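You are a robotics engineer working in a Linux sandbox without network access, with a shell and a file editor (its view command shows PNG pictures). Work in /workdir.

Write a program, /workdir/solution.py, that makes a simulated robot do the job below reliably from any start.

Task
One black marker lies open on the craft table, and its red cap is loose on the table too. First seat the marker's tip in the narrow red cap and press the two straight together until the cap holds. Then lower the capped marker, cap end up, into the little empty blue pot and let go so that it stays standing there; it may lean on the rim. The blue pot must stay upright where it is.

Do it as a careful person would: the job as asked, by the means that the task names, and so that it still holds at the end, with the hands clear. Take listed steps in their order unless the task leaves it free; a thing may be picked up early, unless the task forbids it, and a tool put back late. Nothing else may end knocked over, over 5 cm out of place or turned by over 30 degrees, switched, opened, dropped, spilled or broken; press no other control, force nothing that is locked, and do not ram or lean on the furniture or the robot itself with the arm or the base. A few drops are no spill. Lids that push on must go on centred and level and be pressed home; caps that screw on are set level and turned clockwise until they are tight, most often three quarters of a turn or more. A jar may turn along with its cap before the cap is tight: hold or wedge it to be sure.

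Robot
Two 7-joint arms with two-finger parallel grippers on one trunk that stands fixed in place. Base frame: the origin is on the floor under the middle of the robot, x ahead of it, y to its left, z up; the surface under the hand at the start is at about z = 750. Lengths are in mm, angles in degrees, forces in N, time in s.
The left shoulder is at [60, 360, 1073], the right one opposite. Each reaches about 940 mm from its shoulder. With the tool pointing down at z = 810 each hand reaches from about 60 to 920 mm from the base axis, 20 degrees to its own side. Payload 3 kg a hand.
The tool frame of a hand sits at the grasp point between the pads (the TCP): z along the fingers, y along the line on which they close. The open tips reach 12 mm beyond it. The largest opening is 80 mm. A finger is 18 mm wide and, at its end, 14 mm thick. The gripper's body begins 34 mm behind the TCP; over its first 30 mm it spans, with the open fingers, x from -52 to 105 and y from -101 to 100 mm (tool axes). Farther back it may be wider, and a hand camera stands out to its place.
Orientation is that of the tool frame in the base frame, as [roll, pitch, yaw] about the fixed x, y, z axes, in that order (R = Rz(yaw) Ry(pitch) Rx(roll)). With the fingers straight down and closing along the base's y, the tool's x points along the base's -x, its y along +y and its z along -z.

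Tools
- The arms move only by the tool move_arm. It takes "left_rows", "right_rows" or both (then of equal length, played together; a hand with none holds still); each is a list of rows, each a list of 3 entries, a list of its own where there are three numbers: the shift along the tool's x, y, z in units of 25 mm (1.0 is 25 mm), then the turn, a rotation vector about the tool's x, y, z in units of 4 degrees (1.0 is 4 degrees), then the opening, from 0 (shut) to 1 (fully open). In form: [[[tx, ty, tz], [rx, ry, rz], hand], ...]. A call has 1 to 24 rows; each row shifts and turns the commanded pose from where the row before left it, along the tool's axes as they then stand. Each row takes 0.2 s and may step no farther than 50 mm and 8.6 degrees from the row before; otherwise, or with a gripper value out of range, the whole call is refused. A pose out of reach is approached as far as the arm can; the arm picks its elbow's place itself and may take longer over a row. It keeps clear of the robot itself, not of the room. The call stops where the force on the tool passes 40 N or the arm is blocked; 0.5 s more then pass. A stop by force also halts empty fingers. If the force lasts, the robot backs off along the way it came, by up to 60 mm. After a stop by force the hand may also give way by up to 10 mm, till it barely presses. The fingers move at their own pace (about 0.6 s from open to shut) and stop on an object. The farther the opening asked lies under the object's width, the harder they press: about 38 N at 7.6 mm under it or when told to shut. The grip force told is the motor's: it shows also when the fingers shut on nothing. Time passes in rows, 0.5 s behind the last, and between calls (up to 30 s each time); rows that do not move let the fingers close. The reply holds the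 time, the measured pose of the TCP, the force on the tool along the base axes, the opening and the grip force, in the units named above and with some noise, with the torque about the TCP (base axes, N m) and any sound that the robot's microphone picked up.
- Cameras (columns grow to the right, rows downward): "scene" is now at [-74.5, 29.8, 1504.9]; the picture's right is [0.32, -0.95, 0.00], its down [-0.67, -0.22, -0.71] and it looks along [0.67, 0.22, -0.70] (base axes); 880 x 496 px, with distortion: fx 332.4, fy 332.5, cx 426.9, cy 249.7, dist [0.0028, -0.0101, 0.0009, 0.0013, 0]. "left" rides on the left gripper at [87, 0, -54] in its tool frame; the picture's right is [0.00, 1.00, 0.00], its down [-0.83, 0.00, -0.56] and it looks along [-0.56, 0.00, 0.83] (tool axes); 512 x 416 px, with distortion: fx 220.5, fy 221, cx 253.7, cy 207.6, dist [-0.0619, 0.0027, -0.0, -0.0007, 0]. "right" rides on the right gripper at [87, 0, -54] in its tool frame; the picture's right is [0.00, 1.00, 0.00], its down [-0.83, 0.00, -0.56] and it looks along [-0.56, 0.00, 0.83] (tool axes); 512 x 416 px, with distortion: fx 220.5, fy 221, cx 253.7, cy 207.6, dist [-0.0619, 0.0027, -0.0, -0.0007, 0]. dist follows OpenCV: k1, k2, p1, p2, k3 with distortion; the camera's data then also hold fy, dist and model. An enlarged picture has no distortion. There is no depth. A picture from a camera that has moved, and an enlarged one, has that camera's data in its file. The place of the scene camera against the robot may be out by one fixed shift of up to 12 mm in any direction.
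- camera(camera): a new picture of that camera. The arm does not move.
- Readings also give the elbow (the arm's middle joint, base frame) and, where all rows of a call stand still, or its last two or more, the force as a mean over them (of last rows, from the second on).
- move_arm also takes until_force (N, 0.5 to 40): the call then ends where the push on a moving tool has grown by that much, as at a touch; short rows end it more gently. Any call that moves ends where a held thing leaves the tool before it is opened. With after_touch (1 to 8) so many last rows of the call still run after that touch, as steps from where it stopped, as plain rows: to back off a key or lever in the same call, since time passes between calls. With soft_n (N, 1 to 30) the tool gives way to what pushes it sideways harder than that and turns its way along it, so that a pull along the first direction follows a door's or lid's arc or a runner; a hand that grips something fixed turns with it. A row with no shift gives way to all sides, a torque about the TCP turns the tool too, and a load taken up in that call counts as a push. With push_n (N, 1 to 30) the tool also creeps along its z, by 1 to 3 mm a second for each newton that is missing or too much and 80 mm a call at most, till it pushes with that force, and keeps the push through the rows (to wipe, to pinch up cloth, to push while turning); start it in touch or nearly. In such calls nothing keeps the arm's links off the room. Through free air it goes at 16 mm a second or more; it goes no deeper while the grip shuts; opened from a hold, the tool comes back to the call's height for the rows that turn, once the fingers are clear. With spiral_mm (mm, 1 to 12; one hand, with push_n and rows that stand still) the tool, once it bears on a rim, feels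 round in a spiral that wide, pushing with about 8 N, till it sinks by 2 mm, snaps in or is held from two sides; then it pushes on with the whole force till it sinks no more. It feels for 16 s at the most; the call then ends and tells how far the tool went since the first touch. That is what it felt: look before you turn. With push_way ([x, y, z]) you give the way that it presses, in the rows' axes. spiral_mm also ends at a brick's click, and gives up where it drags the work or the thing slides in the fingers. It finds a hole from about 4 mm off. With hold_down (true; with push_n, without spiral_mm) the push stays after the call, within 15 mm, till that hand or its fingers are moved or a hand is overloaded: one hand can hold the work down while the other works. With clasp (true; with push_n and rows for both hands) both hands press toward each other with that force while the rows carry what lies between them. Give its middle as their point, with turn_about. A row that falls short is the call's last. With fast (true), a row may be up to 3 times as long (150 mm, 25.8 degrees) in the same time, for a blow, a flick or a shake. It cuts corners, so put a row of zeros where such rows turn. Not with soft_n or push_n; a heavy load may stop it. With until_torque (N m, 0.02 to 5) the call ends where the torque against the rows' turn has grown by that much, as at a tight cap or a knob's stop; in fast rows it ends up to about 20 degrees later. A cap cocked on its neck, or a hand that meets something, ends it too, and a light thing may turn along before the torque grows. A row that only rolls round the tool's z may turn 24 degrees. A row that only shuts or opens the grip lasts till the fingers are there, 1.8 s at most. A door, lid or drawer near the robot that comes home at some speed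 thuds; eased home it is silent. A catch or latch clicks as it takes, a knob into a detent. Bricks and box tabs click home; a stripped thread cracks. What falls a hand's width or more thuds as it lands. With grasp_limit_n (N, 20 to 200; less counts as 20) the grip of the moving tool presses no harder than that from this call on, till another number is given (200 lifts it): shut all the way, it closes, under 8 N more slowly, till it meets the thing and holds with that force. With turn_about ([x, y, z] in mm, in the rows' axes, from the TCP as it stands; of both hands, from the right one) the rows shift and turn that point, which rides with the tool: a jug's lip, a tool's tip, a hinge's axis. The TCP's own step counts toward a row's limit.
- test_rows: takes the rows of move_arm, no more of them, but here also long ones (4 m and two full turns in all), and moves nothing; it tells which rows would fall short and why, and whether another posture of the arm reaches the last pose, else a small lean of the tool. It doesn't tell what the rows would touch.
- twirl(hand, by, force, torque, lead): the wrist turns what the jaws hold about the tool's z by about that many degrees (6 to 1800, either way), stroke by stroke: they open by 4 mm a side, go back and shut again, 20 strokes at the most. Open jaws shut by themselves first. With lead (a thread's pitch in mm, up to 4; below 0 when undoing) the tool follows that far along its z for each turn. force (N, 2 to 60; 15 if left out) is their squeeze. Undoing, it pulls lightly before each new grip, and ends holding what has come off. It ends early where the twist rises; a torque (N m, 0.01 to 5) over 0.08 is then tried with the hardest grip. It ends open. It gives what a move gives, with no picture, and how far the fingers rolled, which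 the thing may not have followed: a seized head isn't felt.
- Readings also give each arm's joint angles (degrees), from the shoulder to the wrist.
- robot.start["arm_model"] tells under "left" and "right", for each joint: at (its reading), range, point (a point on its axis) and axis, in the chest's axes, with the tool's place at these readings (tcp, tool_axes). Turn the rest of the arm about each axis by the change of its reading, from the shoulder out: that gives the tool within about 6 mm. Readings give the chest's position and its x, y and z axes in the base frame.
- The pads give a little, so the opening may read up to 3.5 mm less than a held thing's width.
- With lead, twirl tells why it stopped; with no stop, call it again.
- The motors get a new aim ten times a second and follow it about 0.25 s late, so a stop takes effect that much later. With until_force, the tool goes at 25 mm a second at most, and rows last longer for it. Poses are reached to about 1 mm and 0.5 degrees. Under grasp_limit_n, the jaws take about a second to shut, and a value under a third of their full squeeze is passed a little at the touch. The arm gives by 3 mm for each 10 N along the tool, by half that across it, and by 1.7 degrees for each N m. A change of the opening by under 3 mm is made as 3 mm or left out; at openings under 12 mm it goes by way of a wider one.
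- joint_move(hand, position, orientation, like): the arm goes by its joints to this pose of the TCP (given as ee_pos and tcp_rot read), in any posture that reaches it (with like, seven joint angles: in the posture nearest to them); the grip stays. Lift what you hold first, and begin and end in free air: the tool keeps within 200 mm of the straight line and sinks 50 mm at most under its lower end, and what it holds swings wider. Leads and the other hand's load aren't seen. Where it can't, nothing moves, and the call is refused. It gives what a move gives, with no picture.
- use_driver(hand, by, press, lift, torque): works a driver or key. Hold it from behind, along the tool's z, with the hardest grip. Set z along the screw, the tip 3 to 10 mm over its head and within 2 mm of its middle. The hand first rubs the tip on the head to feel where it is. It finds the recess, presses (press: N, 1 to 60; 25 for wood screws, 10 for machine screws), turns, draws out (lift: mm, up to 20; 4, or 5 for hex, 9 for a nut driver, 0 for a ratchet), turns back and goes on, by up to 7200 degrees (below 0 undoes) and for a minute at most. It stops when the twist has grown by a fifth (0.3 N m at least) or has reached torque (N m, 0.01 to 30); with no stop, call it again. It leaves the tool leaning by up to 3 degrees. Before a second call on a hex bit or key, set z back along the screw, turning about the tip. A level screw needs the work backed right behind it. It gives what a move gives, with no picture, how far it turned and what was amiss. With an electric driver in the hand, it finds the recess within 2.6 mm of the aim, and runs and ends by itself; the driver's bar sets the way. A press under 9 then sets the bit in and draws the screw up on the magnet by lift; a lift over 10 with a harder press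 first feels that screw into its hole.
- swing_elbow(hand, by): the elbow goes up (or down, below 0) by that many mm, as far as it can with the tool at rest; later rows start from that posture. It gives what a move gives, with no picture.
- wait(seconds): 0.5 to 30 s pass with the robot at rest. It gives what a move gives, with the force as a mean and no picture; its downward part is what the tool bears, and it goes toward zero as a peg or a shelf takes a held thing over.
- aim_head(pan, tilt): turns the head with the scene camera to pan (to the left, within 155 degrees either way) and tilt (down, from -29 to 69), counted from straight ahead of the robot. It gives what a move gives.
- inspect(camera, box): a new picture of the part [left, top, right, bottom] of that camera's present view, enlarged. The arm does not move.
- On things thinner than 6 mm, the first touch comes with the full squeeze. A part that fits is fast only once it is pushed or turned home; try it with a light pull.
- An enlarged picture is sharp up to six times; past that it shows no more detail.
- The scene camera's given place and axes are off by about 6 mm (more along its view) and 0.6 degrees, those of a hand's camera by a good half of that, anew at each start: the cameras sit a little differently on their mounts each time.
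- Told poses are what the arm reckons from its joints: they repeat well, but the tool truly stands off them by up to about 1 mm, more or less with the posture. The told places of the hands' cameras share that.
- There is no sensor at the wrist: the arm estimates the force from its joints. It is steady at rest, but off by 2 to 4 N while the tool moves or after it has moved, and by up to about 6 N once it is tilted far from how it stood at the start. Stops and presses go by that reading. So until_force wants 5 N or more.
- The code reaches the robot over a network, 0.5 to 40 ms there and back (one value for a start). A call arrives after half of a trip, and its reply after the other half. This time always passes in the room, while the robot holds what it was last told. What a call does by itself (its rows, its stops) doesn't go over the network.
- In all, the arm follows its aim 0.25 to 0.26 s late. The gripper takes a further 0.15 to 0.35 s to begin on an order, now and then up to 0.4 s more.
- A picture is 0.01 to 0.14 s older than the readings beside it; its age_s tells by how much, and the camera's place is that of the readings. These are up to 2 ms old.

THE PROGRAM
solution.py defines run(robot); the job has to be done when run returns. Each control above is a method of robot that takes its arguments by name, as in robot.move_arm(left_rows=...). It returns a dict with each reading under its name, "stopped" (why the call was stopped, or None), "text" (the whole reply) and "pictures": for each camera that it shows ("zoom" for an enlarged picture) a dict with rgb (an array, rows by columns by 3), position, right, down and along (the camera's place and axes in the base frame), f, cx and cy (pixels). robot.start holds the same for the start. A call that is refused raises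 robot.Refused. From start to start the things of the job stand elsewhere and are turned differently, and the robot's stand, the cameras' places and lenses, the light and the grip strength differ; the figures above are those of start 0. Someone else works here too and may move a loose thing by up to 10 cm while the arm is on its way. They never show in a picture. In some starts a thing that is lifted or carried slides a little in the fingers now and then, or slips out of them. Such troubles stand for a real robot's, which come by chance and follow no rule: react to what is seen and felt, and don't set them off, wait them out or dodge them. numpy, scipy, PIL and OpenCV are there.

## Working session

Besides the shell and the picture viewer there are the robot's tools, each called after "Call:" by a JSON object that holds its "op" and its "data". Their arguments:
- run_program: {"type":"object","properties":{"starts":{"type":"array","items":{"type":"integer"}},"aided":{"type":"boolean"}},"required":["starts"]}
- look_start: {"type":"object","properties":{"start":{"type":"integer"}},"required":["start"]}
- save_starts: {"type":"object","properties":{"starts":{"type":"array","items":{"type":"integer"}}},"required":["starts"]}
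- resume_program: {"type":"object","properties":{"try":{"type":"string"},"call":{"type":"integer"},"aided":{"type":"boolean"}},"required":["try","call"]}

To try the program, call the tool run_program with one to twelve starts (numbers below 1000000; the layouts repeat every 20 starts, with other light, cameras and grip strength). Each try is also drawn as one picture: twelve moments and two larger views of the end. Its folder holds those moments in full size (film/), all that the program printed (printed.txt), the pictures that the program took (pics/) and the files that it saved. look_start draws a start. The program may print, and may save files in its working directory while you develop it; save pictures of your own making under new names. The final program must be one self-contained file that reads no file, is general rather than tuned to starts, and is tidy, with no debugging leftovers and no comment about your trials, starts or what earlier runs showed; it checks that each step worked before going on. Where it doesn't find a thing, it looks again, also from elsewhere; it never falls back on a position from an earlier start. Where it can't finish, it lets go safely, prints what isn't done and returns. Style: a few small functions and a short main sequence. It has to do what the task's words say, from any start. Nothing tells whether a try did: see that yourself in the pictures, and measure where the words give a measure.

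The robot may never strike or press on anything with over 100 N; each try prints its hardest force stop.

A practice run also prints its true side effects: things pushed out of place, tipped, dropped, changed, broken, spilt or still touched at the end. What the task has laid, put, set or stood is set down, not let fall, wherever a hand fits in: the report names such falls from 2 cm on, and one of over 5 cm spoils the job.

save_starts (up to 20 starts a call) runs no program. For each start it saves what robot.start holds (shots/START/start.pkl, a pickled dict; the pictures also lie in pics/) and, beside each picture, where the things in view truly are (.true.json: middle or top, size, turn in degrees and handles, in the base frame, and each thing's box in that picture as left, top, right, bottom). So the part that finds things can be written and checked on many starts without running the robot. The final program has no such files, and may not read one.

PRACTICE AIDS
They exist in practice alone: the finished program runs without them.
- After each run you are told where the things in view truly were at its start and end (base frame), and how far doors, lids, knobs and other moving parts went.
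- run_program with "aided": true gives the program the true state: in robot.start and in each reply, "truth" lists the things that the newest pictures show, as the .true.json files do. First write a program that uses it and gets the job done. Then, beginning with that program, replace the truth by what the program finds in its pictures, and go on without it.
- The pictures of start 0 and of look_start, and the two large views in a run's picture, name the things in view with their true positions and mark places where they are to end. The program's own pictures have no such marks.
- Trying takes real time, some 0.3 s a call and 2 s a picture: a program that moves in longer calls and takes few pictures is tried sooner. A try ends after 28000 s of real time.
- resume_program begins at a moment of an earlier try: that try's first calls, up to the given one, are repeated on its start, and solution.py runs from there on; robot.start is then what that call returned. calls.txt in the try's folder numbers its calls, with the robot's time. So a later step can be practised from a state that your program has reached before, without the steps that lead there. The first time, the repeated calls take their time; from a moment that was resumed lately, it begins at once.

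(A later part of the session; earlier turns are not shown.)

```bash
cd /workdir && wc -l dev/main.py && cat dev/build.sh dev/debug.py
```

```text
630 dev/main.py
cd /workdir; if [ "$1" = clean ]; then cp dev/main.py solution.py; else cat dev/main.py dev/debug.py > solution.py; fi; python3 -m py_compile solution.py


# ---- development hooks
import pickle as _pk, functools as _ft, traceback as _tb
np.set_printoptions(precision=1, suppress=True, linewidth=200)
_L = open("log.txt", "w"); _T = {}; _N = [0]; _P = []
def _log(*a): print(*a, file=_L, flush=True)
def _truth(): return {k[-6:]: (v["centre"], v["yaw"], v["tilt"]) for k, v in _T.items()}
class _Spy:
    def __init__(s, r): s._r = r; s.start = r.start; s.Refused = r.Refused
    def __getattr__(s, n):
        f = getattr(s._r, n)
        def g(**k):
            r = f(**k); _N[0] += 1
            for t in r.get("truth", []):
                if t["name"] in ("red marker", "red marker cap", "painted mini pot"): _T[t["name"]] = t
            if n == "move_arm":
                h = "left" if "left_rows" in k else "right"
                _log(f"  #{_N[0]} t{r['time']} {h[0]} n{len(k[h+'_rows'])} uf{k.get('until_force','')}", r[h+"_ee_pos"], r[h+"_tcp_rot"], "F", r[h+"_contact_force"], "w", r["left_width"], r["right_width"], "g", r[h+"_grip_force"], "q", np.round(r[h+"_joint angles"]).astype(int), r.get("heard", ""), (r["stopped"] or "")[:75])
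            elif n == "test_rows" and "short" in r["text"]: _log("  test", r["text"][:170])
            return r
        return g
def _wrap(name, show):
    f = globals().get(name)
    if f is None: return
    @_ft.wraps(f)
    def g(*a, **k):
        _log(">", name)
        out = f(*a, **k); _log("<", name, show(a, out)); return out
    globals()[name] = g
_thing = lambda a, o: (o and {k: v for k, v in vars(o).items() if k in ("centre", "direction", "headings", "capped")}, _truth())
for _n in ("study_cap", "study_marker", "study_pot"): _wrap(_n, _thing)
_wrap("calibrate", lambda a, o: a[0].mount_error.round(2).tolist())
for _n in ("measure_marker", "measure_cap"): _wrap(_n, lambda a, o: (a[0].load[0], (a[0].load[1] * 57.3), "base", a[0].load_line()[0], a[0].load_line()[1] * 57.3, _truth()))
for _n in ("pick", "put_down", "hold_up", "line_up", "press_on", "take_over", "hand_over", "lower_into_pot", "hanging_tail", "stands_in_pot"): _wrap(_n, lambda a, o: (o, _truth()))
_look = Hand.look
def _dbg_look(self, points=None):
    p = _look(self, points); _P.append(dict(p, n=_N[0], side=self.side, tcp=self.position, load=self.load, truth=dict(_T), pts=points)); _log(f"  pic #{_N[0]} [{len(_P)-1}]", self.side); return p
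Hand.look = _dbg_look
_run = run
def run(robot):
    try: _run(_Spy(robot))
    except Exception: _log(_tb.format_exc()); print(_tb.format_exc()[-300:])
    finally: _pk.dump(_P, open("pics.pkl", "wb"))
```

```bash
cd /workdir && sed -n 1,420p dev/main.py
```

```text
"""Cap the open marker and stand it in the blue pot.

The right hand takes the cap and the left hand the marker. The left holds the marker
upright, the right presses the cap on and then carries the marker by it into the pot.
Lengths are in mm, angles in degrees, forces in N. An attitude is (heading, roll, tilt):
the heading is the direction of the tool's camera side, and tilt raises that side.
"""

from types import SimpleNamespace

import cv2
import numpy as np
from scipy.ndimage import gaussian_filter1d
from scipy.optimize import least_squares
from scipy.spatial.transform import Rotation

TABLE = 750.0
TRAVEL = TABLE + 120                    # height of the TCP between places
MARKER_LENGTH, MARKER_RADIUS, FELT_LENGTH = 114.0, 6.3, 10.0
CAP_LENGTH, CAP_RADIUS, CAP_DEPTH = 40.0, 7.0, 30.0
POT_HEIGHT, POT_RADIUS, POT_FOOT_RADIUS, POT_FLOOR = 40.0, 23.5, 15.0, 3.0
FINGER_REACH = 12.0                     # the fingertips lie this far beyond the TCP
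SITE = np.array([490.0, 10.0, TABLE + 100])     # where the left hand holds the marker up
UP = np.array([0.0, 0.0, 1.0])
NEUTRAL, SIDEWAYS = (180, 0, 0), (270, 0, 90)
FLIP = np.diag([1.0, -1.0, -1.0])
ATTEMPTS = 10


class Trouble(Exception):
    """A step did not work out."""


class OutOfReach(Trouble):
    """The hand cannot get to the place."""


def unit(vector):
    return vector / np.linalg.norm(vector)


def at_height(point, z):
    return np.array([point[0], point[1], z])


def bearing(vector):
    return np.degrees(np.arctan2(vector[1], vector[0]))


def tool_axes(attitude):
    heading, roll, tilt = attitude
    return (Rotation.from_euler("z", heading, degrees=True).as_matrix() @ FLIP
            @ Rotation.from_euler("XY", [roll, tilt], degrees=True).as_matrix())


# ---------------------------------------------------------------- the arms

class Hand:
    """An arm with its gripper and its camera. `readings` is shared by both hands."""

    def __init__(self, robot, readings, side, home, easy_heading, lookouts):
        self.robot, self.readings, self.side = robot, readings, side
        self.home, self.easy_heading, self.lookouts = np.array(home), easy_heading, lookouts
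        self.heading = NEUTRAL[0]       # counted on through whole turns of the wrist
        self.opening = 1.0
        self.load = None                # the held thing's open end and its direction, tool frame
        self.mount_error = np.zeros(6)  # the camera's shift and turn, tool frame
        self.lens = self.to_tool(robot.start["pictures"][side])

    @property
    def position(self):
        return np.array(self.readings[self.side + "_ee_pos"], float)

    @property
    def axes(self):
        return Rotation.from_euler("xyz", self.readings[self.side + "_tcp_rot"], degrees=True).as_matrix()

    def attitude(self, axes=None):
        axes = self.axes if axes is None else axes
        heading, roll, tilt = Rotation.from_matrix(axes @ FLIP).as_euler("ZXY", degrees=True)
        return np.array([self.heading + (heading - self.heading + 180) % 360 - 180, roll, -tilt])

    def headings(self, *directions):
        """The wrist settings that give one of these directions, the easiest first."""
        turns = [d % 360 + whole for d in directions for whole in (-360, 0, 360)]
        return sorted((t for t in turns if abs(t - self.easy_heading) < 220),
                      key=lambda t: abs(t - self.easy_heading))

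    def rows(self, path, step, turn):
        position, attitude, axes = self.position, self.attitude(), self.axes
        rows = []
        for goal, goal_attitude in path:
            shift, swing = goal - position, goal_attitude - attitude
            count = int(max(np.linalg.norm(shift) / step, np.linalg.norm(swing) / turn)) + 1
            for done in range(1, count + 1):
                next_axes = tool_axes(attitude + swing * done / count)
                rotation = Rotation.from_matrix(axes.T @ next_axes).as_rotvec(degrees=True)
                rows.append([list(axes.T @ shift / count / 25), list(rotation / 4), self.opening])
                axes = next_axes
            position, attitude = goal, np.array(goal_attitude, float)
        return rows

    def play(self, rows, **options):
        """Runs the rows. Tells whether they were stopped; raises if the load is lost."""
        for first in range(0, len(rows), 24):
            reply = self.robot.move_arm(**{self.side + "_rows": rows[first:first + 24]}, **options)
            self.readings.clear()
            self.readings.update(reply)
            self.heading = self.attitude()[0]
            if self.load and not self.holds():
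                self.load = None
                raise Trouble(f"the {self.side} hand has lost its load")
            if reply["stopped"]:
                return True
        return False

    def move(self, *path, step=35):
        """Goes through the (position, attitude) pairs in free air and comes to rest."""
        rows = self.rows(path, step, 7.5) + [[[0, 0, 0], [0, 0, 0], self.opening]]
        if self.play(rows):
            raise Trouble(f"the {self.side} hand was stopped: {self.readings['stopped']}")
        if np.linalg.norm(self.position - path[-1][0]) > 8:
            raise OutOfReach(f"the {self.side} hand fell short of its goal")

    def shift(self, vector, step=20):
        self.move((self.position + vector, self.attitude()), step=step)

    def feel(self, vector, force):
        """Shifts slowly, till something pushes back with that force. Tells whether it did."""
        step = max(2.0, np.linalg.norm(vector) / 23)
        return self.play(self.rows([(self.position + vector, self.attitude())], step, 7.5), until_force=force)

    def choose(self, paths):
        """The first of the paths that the arm can follow."""
        for path in paths:
            if "short" not in self.robot.test_rows(**{self.side + "_rows": self.rows(path, 120, 30)})["text"]:
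                return path
        raise OutOfReach(f"the place is out of the {self.side} hand's reach")

    def set_opening(self, width):
        self.load, self.opening = None, width / 80
        self.play([[[0, 0, 0], [0, 0, 0], self.opening]])

    def holds(self):
        return self.opening == 0 and 8 < self.readings[self.side + "_width"] < 21

    def grasp(self, end, direction):
        """Shuts on the thing whose open end lies at `end` and points along `direction`."""
        self.set_opening(0)
        if not self.holds():
            raise Trouble(f"the {self.side} hand has missed its grasp")
        self.note_load(end, direction)

    def note_load(self, end, direction):
        self.load = (self.axes.T @ (end - self.position), self.axes.T @ direction)

    def load_line(self):
        if not (self.load and self.holds()):
            raise Trouble(f"the {self.side} hand has lost its load")
        return self.position + self.axes @ self.load[0], self.axes @ self.load[1]

    def to_tool(self, picture):
        turned = {name: self.axes.T @ picture[name] for name in ("right", "down", "along")}
        return {**picture, **turned, "position": self.axes.T @ (picture["position"] - self.position)}

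    def look(self, points=None):
        """A picture with the camera's true place in it, enlarged about the points if any."""
        if points is None:
            picture = self.robot.camera(camera=self.side)["pictures"][self.side]
        else:
            pixels = project(self.lens, (np.array(points) - self.position) @ self.axes)
            size = np.array(self.lens["rgb"].shape[1::-1])
            low = np.clip(pixels.min(0) - 20, 0, size - 40)
            high = np.clip(pixels.max(0) + 20, 40, size)
            box = [int(edge) for edge in (*low, *high)]
            picture = self.robot.inspect(camera=self.side, box=box)["pictures"]["zoom"]
        return remount({**picture, "tool": self.axes}, self.mount_error)

    def park(self):
        height = max(self.position[2], TRAVEL)
        attitude = self.attitude() if self.load else NEUTRAL
        self.move((at_height(self.position, height), self.attitude()),
                  (at_height(self.home, height), attitude))


# ---------------------------------------------------------------- pictures

def project(picture, points):
    rays = points - picture["position"]
    depth = np.maximum(rays @ picture["along"], 1.0)
    x, y = rays @ picture["right"] / depth, rays @ picture["down"] / depth
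    k1, k2, p1, p2, _ = picture.get("dist", np.zeros(5))
    r2 = np.minimum(x * x + y * y, 4.0)
    radial = 1 + k1 * r2 + k2 * r2 * r2
    u = x * radial + 2 * p1 * x * y + p2 * (r2 + 2 * x * x)
    v = y * radial + 2 * p2 * x * y + p1 * (r2 + 2 * y * y)
    return np.stack([picture["cx"] + picture["f"] * u, picture["cy"] + picture.get("fy", picture["f"]) * v], -1)


def sample(picture, points):
    """The picture's colours at a two-dimensional grid of points in the room."""
    smooth = cv2.GaussianBlur(picture["rgb"].astype(np.float32), (0, 0), 0.7)
    pixels = project(picture, points).astype(np.float32)
    return cv2.remap(smooth, pixels, None, cv2.INTER_LINEAR, borderMode=cv2.BORDER_REPLICATE)


def remount(picture, error):
    tool = picture["tool"]
    turn = Rotation.from_rotvec(tool @ error[3:], degrees=True)
    turned = {name: turn.apply(picture[name]) for name in ("right", "down", "along")}
    return {**picture, **turned, "position": picture["position"] + tool @ error[:3]}


def top_view(picture, centre, half, z, cells=500):
    """The picture laid flat on the level z, as far as it shows that level ahead of the fingers."""
    ticks = np.linspace(-half, half, cells)
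    points = np.stack(np.broadcast_arrays(centre[0] + ticks[:, None], centre[1] + ticks, float(z)), -1)
    pixels, rays = project(picture, points), (points - picture["position"]) @ picture["tool"]
    seen = ((pixels > 1) & (pixels < np.array(picture["rgb"].shape[1::-1]) - 2)).all(-1)
    seen &= -rays[..., 0] < 1.05 * rays[..., 2]
    rgb = sample(picture, points)
    cloth = np.median(rgb[seen], 0) if seen.any() else np.ones(3)
    red, green, blue = np.moveaxis(rgb / cloth, -1, 0)
    return SimpleNamespace(
        points=points, seen=seen, cell=ticks[1] - ticks[0], grey=green,
        red=seen & (red > 2.2 * green + 0.05),
        blue=seen & (blue > 1.5 * red + 0.02),
        black=seen & (np.maximum(red, green) < 0.22) & (blue < 1.5 * red + 0.04),
        plain=seen & (green > 0.2) & (abs(red - green) < 0.25 * green) & (abs(blue - green) < 0.35 * green))


def morph(view, mask, operation, radius):
    size = 2 * int(round(radius / view.cell)) + 1
    disc = cv2.getStructuringElement(cv2.MORPH_ELLIPSE, (size, size))
    return cv2.morphologyEx(mask.astype(np.uint8), operation, disc) > 0


def blobs(view, mask, lengths, widths):
    """The patches of that size which lie wholly in view and on the cloth, the most apart first."""
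    count, labels, stats, _ = cv2.connectedComponentsWithStats(mask.astype(np.uint8))
    found = []
    for label in range(1, count):
        if stats[label, cv2.CC_STAT_AREA] * view.cell ** 2 < 0.5 * lengths[0] * widths[0]:
            continue
        patch = labels == label
        points = view.points[patch]
        centre = points.mean(0)
        axes = np.linalg.eigh(np.cov(points.T))[1].T[:0:-1]
        low, high = np.percentile((points - centre) @ axes.T, [0.5, 99.5], axis=0)
        length, width = high - low
        if lengths[0] < length < lengths[1] and widths[0] < width < widths[1]:
            near = morph(view, patch, cv2.MORPH_DILATE, 3)
            apart = view.plain[morph(view, near, cv2.MORPH_DILATE, 8) & ~near].mean()
            if apart > 0.55 and view.seen[near].all():
                found.append(SimpleNamespace(patch=patch, centre=centre + axes[0] * (low[0] + high[0]) / 2,
                                             axis=axes[0], length=length, apart=apart))
    return sorted(found, key=lambda blob: -blob.apart)


def calibrate(hand):
    """Finds the camera's mounting error, by which three pictures of the cloth disagree."""
    pictures, maps = [], []
    for lift, heading in ((250, 180), (170, 135), (170, 225)):
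        hand.move((at_height(hand.home, TABLE + lift), (heading, 0, 0)), step=45)
        pictures.append(hand.look())
        view = top_view(pictures[-1], hand.home, 250, TABLE)
        shade = np.log(view.grey + 0.05)
        pattern = np.clip(128 + 250 * (shade - cv2.GaussianBlur(shade, (0, 0), 12)), 0, 255)
        maps.append((pattern.astype(np.uint8), morph(view, view.seen, cv2.MORPH_ERODE, 15)))
    matches = []
    for a, b in ((0, 1), (0, 2), (1, 2)):
        shared = (maps[a][1] & maps[b][1]).astype(np.uint8)
        corners = cv2.goodFeaturesToTrack(maps[a][0], 200, 0.02, 10, mask=shared)
        if corners is not None:
            tracked, ok, _ = cv2.calcOpticalFlowPyrLK(maps[a][0], maps[b][0], corners, None, maxLevel=2)
            cells = [np.pad(c[ok > 0][:, ::-1], ((0, 0), (0, 1))) for c in (corners, tracked)]
            matches.append([(pictures[i], view.points[0, 0] + c * view.cell) for i, c in zip((a, b), cells)])

    def on_table(picture, points, error):
        eye = remount(picture, error)["position"]
        rays = Rotation.from_rotvec(picture["tool"] @ error[3:], degrees=True).apply(points - picture["position"])
        return eye + rays * (TABLE - eye[2]) / rays[:, 2:]

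    def misfit(error):
        gaps = [(on_table(*first, error) - on_table(*second, error)).ravel() for first, second in matches]
        return np.concatenate([*gaps, error * [0.1, 0.1, 0.1, 1, 1, 1]])

    rough = least_squares(misfit, np.zeros(6), loss="soft_l1").x
    hand.mount_error = least_squares(misfit, rough, loss="cauchy", f_scale=0.5).x


# ---------------------------------------------------------------- things on the table

def cap_blobs(picture, centre, half):
    view = top_view(picture, centre, half, TABLE + 14)
    return blobs(view, view.red, (14, 75), (11, 30))


def barrel_blobs(picture, centre, half):
    view = top_view(picture, centre, half, TABLE + MARKER_RADIUS)
    return blobs(view, morph(view, view.black, cv2.MORPH_CLOSE, 2), (65, 115), (7, 24))


def pot_blobs(picture, centre, half):
    view = top_view(picture, centre, half, TABLE + POT_HEIGHT - 8)
    return blobs(view, morph(view, view.blue, cv2.MORPH_CLOSE, 8), (36, 80), (30, 60))


def square(centre, half, z):
    return [at_height(centre + half * np.array([a, b, 0]), z) for a in (-1, 1) for b in (-1, 1)]


def cap_and_clip(picture, centre, z):
    """The cap's body as it appears on the level z, and the way from it to its clip, if that shows."""
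    view = top_view(picture, centre, 45, z, 360)
    for body in blobs(view, morph(view, view.red, cv2.MORPH_OPEN, 4.5), (11, 60), (11, 22)):
        clip = view.red & morph(view, body.patch, cv2.MORPH_DILATE, 5) & ~morph(view, body.patch, cv2.MORPH_DILATE, 1.2)
        shows = clip.sum() * view.cell ** 2 > (2 if body.length < 26 else 25)
        return body, view.points[clip].mean(0) - body.centre if shows else None
    return None, None


def study_cap(hand, centre):
    """Looks at the cap from straight above: whether it stands or lies, and how it is turned."""
    lens = hand.lens["position"] * [1, 1, 0]
    hand.move(*hand.choose([(at_height(centre - tool_axes((h, 0, 0)) @ lens, TRAVEL), (h, 0, 0))]
                           for h in (180, 140, 220, 100, 260)))
    picture = hand.look(square(centre, 35, TABLE + 20))
    body, clip = cap_and_clip(picture, centre, TABLE + CAP_LENGTH)
    if body and body.length < 26:
        turn = 180 if clip is None else bearing(clip)
        return SimpleNamespace(centre=body.centre, end=at_height(body.centre, TABLE), direction=-UP,
                               grip=body.centre - 8 * UP, headings=(turn, turn + 180))
    body, clip = cap_and_clip(picture, centre, TABLE + CAP_RADIUS)
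    if not body or abs(body.length - CAP_LENGTH) > 6:
        return None
    for heading in hand.headings(bearing(body.axis) + 90, bearing(body.axis) - 90)[:2]:
        if clip is None:
            hand.move((at_height(body.centre, TRAVEL), (heading, 0, 0)), (body.centre + 60 * UP, (heading, 0, 0)))
            clip = cap_and_clip(hand.look(square(body.centre, 35, TABLE)), body.centre, TABLE + CAP_RADIUS)[1]
            hand.shift((TRAVEL - hand.position[2]) * UP)
    if clip is None:
        return None
    direction = -body.axis * np.sign(clip @ body.axis)          # the clip hangs from the closed end
    return SimpleNamespace(centre=body.centre, end=body.centre + direction * CAP_LENGTH / 2, direction=direction,
                           grip=body.centre - 9 * direction, headings=(bearing(direction),))


def study_marker(hand, centre):
    """Finds the lying marker's red tail plug, and at its other end the felt tip or the cap."""
    hand.move(*hand.choose([(at_height(centre, TRAVEL), (h, 0, 0))] for h in (180, 140, 220)))
    picture = hand.look(square(centre, 75, TABLE))
    view = top_view(picture, centre, 100, TABLE + MARKER_RADIUS)
    for barrel in barrel_blobs(picture, centre, 100):
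        offsets = view.points - barrel.centre
        along, across = offsets @ barrel.axis, offsets @ np.cross(UP, barrel.axis)
        beyond = abs(along) - barrel.length / 2
        ends = [view.red & (along * sign > 0) & (beyond > -6) & (beyond < 24) & (abs(across) < 8) for sign in (1, -1)]
        areas = [end.sum() * view.cell ** 2 for end in ends]
        if min(areas) < 6:
            continue
        capped = barrel.length < 88
        if capped and max(areas) < 200:
            continue
        widths = [across[end].std() for end in ends]
        front = np.argmax(areas) if capped else np.argmin(widths)
        direction = barrel.axis * (1, -1)[front]
        tail = barrel.centre - direction * (barrel.length / 2 + 5)
        return SimpleNamespace(centre=barrel.centre, end=tail + MARKER_LENGTH * direction, direction=direction,
                               grip=tail + 27 * direction, headings=(bearing(direction),), capped=capped)
    return None


def pot_in(picture, centre):
    """The middle of the pot's rim, from the outline of an upright pot fitted to the blue patch."""
    def outline(points):
        moments = cv2.moments(cv2.convexHull(points[:, :2].astype(np.float32)))
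        return np.array([moments["m10"], moments["m01"], 0]) / moments["m00"], moments["m00"]

    view = top_view(picture, centre, 70, TABLE + POT_HEIGHT, 280)
    turn = np.linspace(0, 2 * np.pi, 36)
    ring = np.stack([np.cos(turn), np.sin(turn), 0 * turn], 1)
    eye = picture["position"]
    for blob in blobs(view, morph(view, view.blue, cv2.MORPH_CLOSE, 9), (38, 66), (36, 56)):
        foot = at_height(blob.centre, TABLE) + POT_FOOT_RADIUS * ring - eye
        foot = eye + foot * (1 + POT_HEIGHT / foot[:, 2:])
        model, model_area = outline(np.vstack([blob.centre + POT_RADIUS * ring, foot]))
        patch, patch_area = outline(view.points[blob.patch])
        if 0.65 < patch_area / model_area < 1.25:
            return SimpleNamespace(centre=blob.centre + patch - model)
    return None


def study_pot(hand, centre):
    hand.move((at_height(centre, hand.position[2]), hand.attitude()))
    return pot_in(hand.look(square(centre, 50, TABLE + 30)), centre)


def find(hand, name, spot, study):
    """Looks over the table from place to place, and closely at each likely patch, till one holds up."""
    for lookout in (None, *hand.lookouts, *hand.lookouts):
        if lookout:
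            hand.move((np.array(lookout), NEUTRAL))
        for blob in spot(hand.look(), hand.position, 450)[:3]:
            centre = blob.centre
            for _ in range(3):
                thing = study(hand, centre)
                if thing is None:
                    break
                if np.linalg.norm((thing.centre - centre)[:2]) < 8:
                    return thing
                centre = thing.centre
    raise Trouble(f"the {name} is nowhere to be seen")


# ---------------------------------------------------------------- things in the hands

def redness(rgb):
    return (rgb[..., 0] - rgb[..., 1]) / (rgb[..., 0] + rgb[..., 1] + 20)
```

```bash
cd /workdir && sed -n 420,900p dev/main.py
```

```text
def darkness(rgb):
    return -np.log(rgb[..., 0] + 8) / 3


def sight_plane(picture, shade, near, far, radius):
    """The normal of the plane through the camera and a rod that is expected to run from near to far."""
    cell, eye = 0.1, picture["position"]
    side = unit(np.cross(far - near, near - eye))
    along, across = np.linspace(-0.5, 0.5, 30), np.arange(-200, 201) * cell
    middle, best = (near + far) / 2, (0.0,)
    rows = middle + along[:, None] * (far - near)
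    edges = gaussian_filter1d(shade(sample(picture, rows[:, None] + across[:, None] * side)), 3, axis=1, order=1)
    for lean in np.arange(-0.3, 0.3, 0.004) * np.linalg.norm(far - near):
        rise = np.mean([np.interp(across + lean * a, across, row, 0, 0) for a, row in zip(along, edges)], 0)
        for width in (2 * radius / cell * np.linspace(0.88, 1.12, 13)).astype(int):
            pair = np.sqrt(np.maximum(rise[:-width], 0) * np.maximum(-rise[width:], 0))
            best = max(best, (pair.max(), across[pair.argmax()] + width * cell / 2, lean))
    if best[0] < 0.005:
        raise Trouble("a held thing does not show where it should")
    _, offset, lean = best
    return unit(np.cross(near + (offset - lean / 2) * side - eye, far + (offset + lean / 2) * side - eye))


def rod_line(pictures, shade, end, direction, span, radius):
    """A rod's end and direction, corrected sideways by two cameras that see it within `span` of that end."""
    for _ in range(2):
        near, far = (end - direction * distance for distance in span)
        normals = np.array([sight_plane(picture, shade, near, far, radius) for picture in pictures])
        crossing = unit(np.cross(*normals))
        direction = crossing * np.sign(crossing @ direction)
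        levels = [normal @ picture["position"] for normal, picture in zip(normals, pictures)]
        end = np.linalg.solve(np.vstack([normals, direction]), [*levels, direction @ end])
    return end, direction


def dip_along(picture, shade, point, direction, lanes):
    """How far from the point, along a rod, the shade falls most steeply."""
    side = unit(np.cross(direction, point - picture["position"]))
    run = np.arange(-16, 16, 0.2)
    strip = sample(picture, point + run[:, None, None] * direction + np.array(lanes)[:, None] * side)
    return run[gaussian_filter1d(shade(strip).mean(1), 3, order=1).argmin()]


def measure_marker(left, pictures, capped=False):
    tip, direction = rod_line(pictures, darkness, *left.load_line(), (32, 66), MARKER_RADIUS)
    black_end = tip - direction * (CAP_DEPTH if capped else FELT_LENGTH)
    left.note_load(tip + direction * dip_along(pictures[0], darkness, black_end, direction, (-0.7, 0, 0.7)), direction)


def measure_cap(right, pictures):
    mouth, direction = rod_line(pictures, redness, *right.load_line(), (1, 18), CAP_RADIUS)
    right.note_load(mouth + direction * dip_along(pictures[0], redness, mouth, direction, (-5, -4, 4, 5)), direction)


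def look_from_both(left, right, *more):
    tip, direction = left.load_line()
    points = [tip + 20 * direction, tip - 70 * direction, *more]
    return [hand.look(points) for hand in (left, right)]


def hanging_tail(right):
    """Where the capped marker's red tail plug hangs."""
    mouth, direction = right.load_line()
    tail = mouth + direction * (MARKER_LENGTH - CAP_DEPTH - 2)
    view = top_view(right.look(square(tail, 18, tail[2])), tail, 22, tail[2], 220)
    return tail


# ---------------------------------------------------------------- the steps

def pick(hand, thing):
    """Takes the thing from above, with the fingertips just off the table if it lies."""
    paths = ([(at_height(thing.grip, TRAVEL), (h, 0, 0)), (at_height(thing.grip, TABLE + 60), (h, 0, 0)),
              (at_height(thing.grip, TABLE + 15), (h, 0, 0))] for h in hand.headings(*thing.headings))
    path = hand.choose(paths)
    hand.set_opening(36)
    hand.move(*path[:2])
    hand.move(path[1])
    lies = thing.grip[2] < TABLE + FINGER_REACH
    goal = at_height(thing.grip, TABLE + FINGER_REACH) if lies else thing.grip
    if hand.feel(goal + 5 * lies * UP - hand.position, 7):
        raise Trouble("something is in the way of the fingers")
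    if lies and hand.feel(-13 * UP, 5):
        hand.shift(0.7 * UP)
    hand.grasp(thing.end, thing.direction)
    hand.shift((TABLE + 100 - hand.position[2]) * UP)


def put_down(hand):
    """Sets the load on the table in the middle, the way that it was taken, and lets go."""
    attitude = (hand.headings(90)[0] if hand.load[1][2] < 0.5 else 180, 0, 0)
    hand.move((at_height(hand.position, max(hand.position[2], TRAVEL)), hand.attitude()),
              (at_height(SITE, max(hand.position[2], TRAVEL)), attitude))
    hand.feel((TABLE - hand.position[2]) * UP, 5)
    hand.set_opening(36)
    hand.park()


def hold_up(left):
    if left.attitude()[2] < 45:
        left.move((SITE + [0, 50, 20], NEUTRAL))
    left.move((SITE, SIDEWAYS))


def pose_for_cap(right, mouth, direction, attitude):
    """The pose, near that attitude, which brings the cap's mouth to a point and a direction."""
    axes = tool_axes(attitude)
    axes = Rotation.align_vectors([direction], [axes @ right.load[1]])[0].as_matrix() @ axes
    turned = right.attitude(axes)
    turned[0] = attitude[0] + (turned[0] - attitude[0] + 180) % 360 - 180
    return mouth - axes @ right.load[0], turned


def line_up(left, right):
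    """Brings the cap over the felt tip, straight in line with the marker."""
    attitude = NEUTRAL if right.load[1][2] > 0.5 else (200, 0, -90)
    tip, direction = left.load_line()
    beside = pose_for_cap(right, tip + [0, -55, 0], -UP, attitude)
    right.move((beside[0] + [0, -60, 0], beside[1]), beside)
    for gaps in ((8, -4), (-4,), (-4,), ()):
        mouth, cap_direction = right.load_line()
        pictures = look_from_both(left, right, mouth, mouth - 25 * cap_direction)
        measure_marker(left, pictures)
        measure_cap(right, pictures)
        (tip, direction), (mouth, cap_direction) = left.load_line(), right.load_line()
        if (np.linalg.norm(np.cross(mouth - tip, direction)) < 0.8
                and np.linalg.norm(np.cross(cap_direction, direction)) < np.radians(2)):
            return
        path = [pose_for_cap(right, tip + gap * direction, -direction, attitude) for gap in gaps]
        if len(path) > 1:
            path.insert(0, (at_height(right.position, path[0][0][2]), path[0][1]))
        if path:
            right.move(*path, step=10)
    raise Trouble("the cap does not line up with the marker")


def press_on(left, right):
    """Slides the cap over the tip, then presses harder and harder till it snaps home."""
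    def left_to_go():
        (tip, direction), (mouth, _) = left.load_line(), right.load_line()
        return (mouth - tip) @ direction + CAP_DEPTH

    down = -left.load_line()[1]
    right.feel(down * (left_to_go() + 8), 7)
    if abs(left_to_go()) > 6:
        raise Trouble("the cap does not slide on")
    for force in (21, 27, 33):
        if "snap" not in str(right.readings.get("heard")):
            right.feel(down * (force + 3), force)
    if "snap" not in str(right.readings.get("heard")):
        raise Trouble("the cap does not snap home")


def take_over(left, right, heading):
    """Takes the capped marker, which the left hand holds up, by the top of its cap."""
    attitude = (heading, 0, 0)
    tip = left.load_line()[0]
    right.set_opening(40)
    right.move((at_height(right.position, tip[2] + 60) + [0, -40, 0], right.attitude()),
               (tip + [0, -120, 60], NEUTRAL), (tip + 40 * UP, NEUTRAL))
    measure_marker(left, look_from_both(left, right), capped=True)
    tip, direction = left.load_line()
    mouth = tip - CAP_DEPTH * direction
    right.load = (np.array([0, 0, CAP_LENGTH - 8]), UP)
    above = pose_for_cap(right, mouth + 30 * direction, -direction, attitude)
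    right.load = None
    right.move(above)
    if right.feel(-30 * direction, 7):
        raise Trouble("something is in the way of the fingers")
    right.grasp(mouth, -direction)


def hand_over(left, right):
    left.set_opening(45)
    left.shift(-110 * left.axes[:, 2], step=30)
    left.park()


def lower_into_pot(right):
    """Lowers the hanging marker till its tail stands on the pot's floor, and lets go."""
    pot = find(right, "blue pot", pot_blobs, study_pot).centre
    tail = hanging_tail(right)
    right.shift(at_height(pot, TABLE + POT_HEIGHT + 10) - tail)
    if right.feel(-(POT_HEIGHT - POT_FLOOR) * UP, 6):
        raise Trouble("the marker does not go into the pot")
    right.feel(-24 * UP, 5)
    right.set_opening(80)
    right.shift(70 * UP)
    return pot


def run(robot):
    readings = dict(robot.start)
    left = Hand(robot, readings, "left", (450, 400, 0), 115,
                ((420, 120, 1000), (520, 250, 1000), (520, -50, 1000), (330, 50, 1050)))
    right = Hand(robot, readings, "right", (480, -240, 0), 235,
                 ((430, -200, 1000), (420, 60, 1000), (600, -300, 1000), (560, 0, 1050), (350, -400, 1000)))
    calibrate(left)
    calibrate(right)
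    right.move((np.array(right.lookouts[1]), NEUTRAL))
    pick(right, find(right, "cap", cap_blobs, study_cap))
    right.park()
    left.move((np.array(left.lookouts[0]), NEUTRAL))
    pick(left, find(left, "marker", barrel_blobs, study_marker))
    hold_up(left)
    line_up(left, right)
    press_on(left, right)
    hand_over(left, right)
    lower_into_pot(right)
```

Call:
{"op": "run_program", "data": {"starts": [4], "aided": true}}

```text
start 4: the program ran to its end; ended at 85 s after 67 calls; force stops 0; side effects: marker red/cap is still touched; marker red is still touched; picture: runs/009_start4/film.png
truly, at the start (base frame, mm): red marker middle [520.0, 57.0, 756.0], turned 180.0 degrees; painted mini pot middle [739.0, -186.0, 770.0], turned 147.0 degrees; red marker cap middle [518.0, 150.0, 770.0], turned 180.0 degrees; statice sprig middle [741.0, 149.0, 793.0], turned 180.0 degrees; small cotton boll middle [737.0, 159.0, 788.0], turned 180.0 degrees; bunny tail middle [754.0, 173.0, 799.0], turned 180.0 degrees; lemon yellow marker cap middle [780.0, 243.0, 838.0], turned -175.0 degrees; cotton boll middle [748.0, 187.0, 791.0], turned 180.0 degrees; grey marker cap middle [793.0, 214.0, 845.0], turned -116.0 degrees; seed head middle [756.0, 146.0, 794.0], turned 180.0 degrees; white marker cap middle [788.0, 269.0, 839.0], turned 165.0 degrees; straw flower middle [770.0, 154.0, 799.0], turned 180.0 degrees; mint marker cap middle [806.0, 198.0, 842.0], turned -126.0 degrees; royal blue marker cap middle [816.0, 236.0, 858.0], turned 3.0 degrees; paper blossom middle [775.0, 191.0, 793.0], turned 180.0 degrees; berry sprig middle [777.0, 165.0, 795.0], turned 180.0 degrees
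truly, at the end (base frame, mm): red marker middle [490.0, 7.0, 873.0], turned -1.0 degrees; painted mini pot middle [739.0, -186.0, 770.0], turned 147.0 degrees; red marker cap middle [489.0, 16.0, 950.0], turned -180.0 degrees; statice sprig middle [741.0, 149.0, 793.0], turned 180.0 degrees; small cotton boll middle [737.0, 159.0, 788.0], turned 180.0 degrees; flat-back gem middle [739.0, 133.0, 752.0], turned 180.0 degrees; seed head middle [756.0, 146.0, 794.0], turned 180.0 degrees; bunny tail middle [754.0, 173.0, 799.0], turned 180.0 degrees; straw flower middle [770.0, 154.0, 799.0], turned 180.0 degrees; cotton boll middle [748.0, 187.0, 791.0], turned 180.0 degrees; dried flower pot middle [762.0, 162.0, 770.0], turned 180.0 degrees; berry sprig middle [777.0, 165.0, 795.0], turned 180.0 degrees; paper blossom middle [775.0, 191.0, 793.0], turned 180.0 degrees; grey marker cap middle [793.0, 214.0, 845.0], turned -116.0 degrees; mint marker cap middle [806.0, 198.0, 842.0], turned -126.0 degrees; lemon yellow marker cap middle [780.0, 243.0, 838.0], turned -175.0 degrees
 right)
    ~~~~~~~^^^^^^^^^^^^^
  File "solution.py", line 659, in g
    out = f(*a, **k); _log("<", name, show(a, out)); return out
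  File "solution.py", line 555, in line_up
    raise Trouble("the cap does not line up with the marker")
<run_path>.Trouble: the cap does not line up with the marker
```

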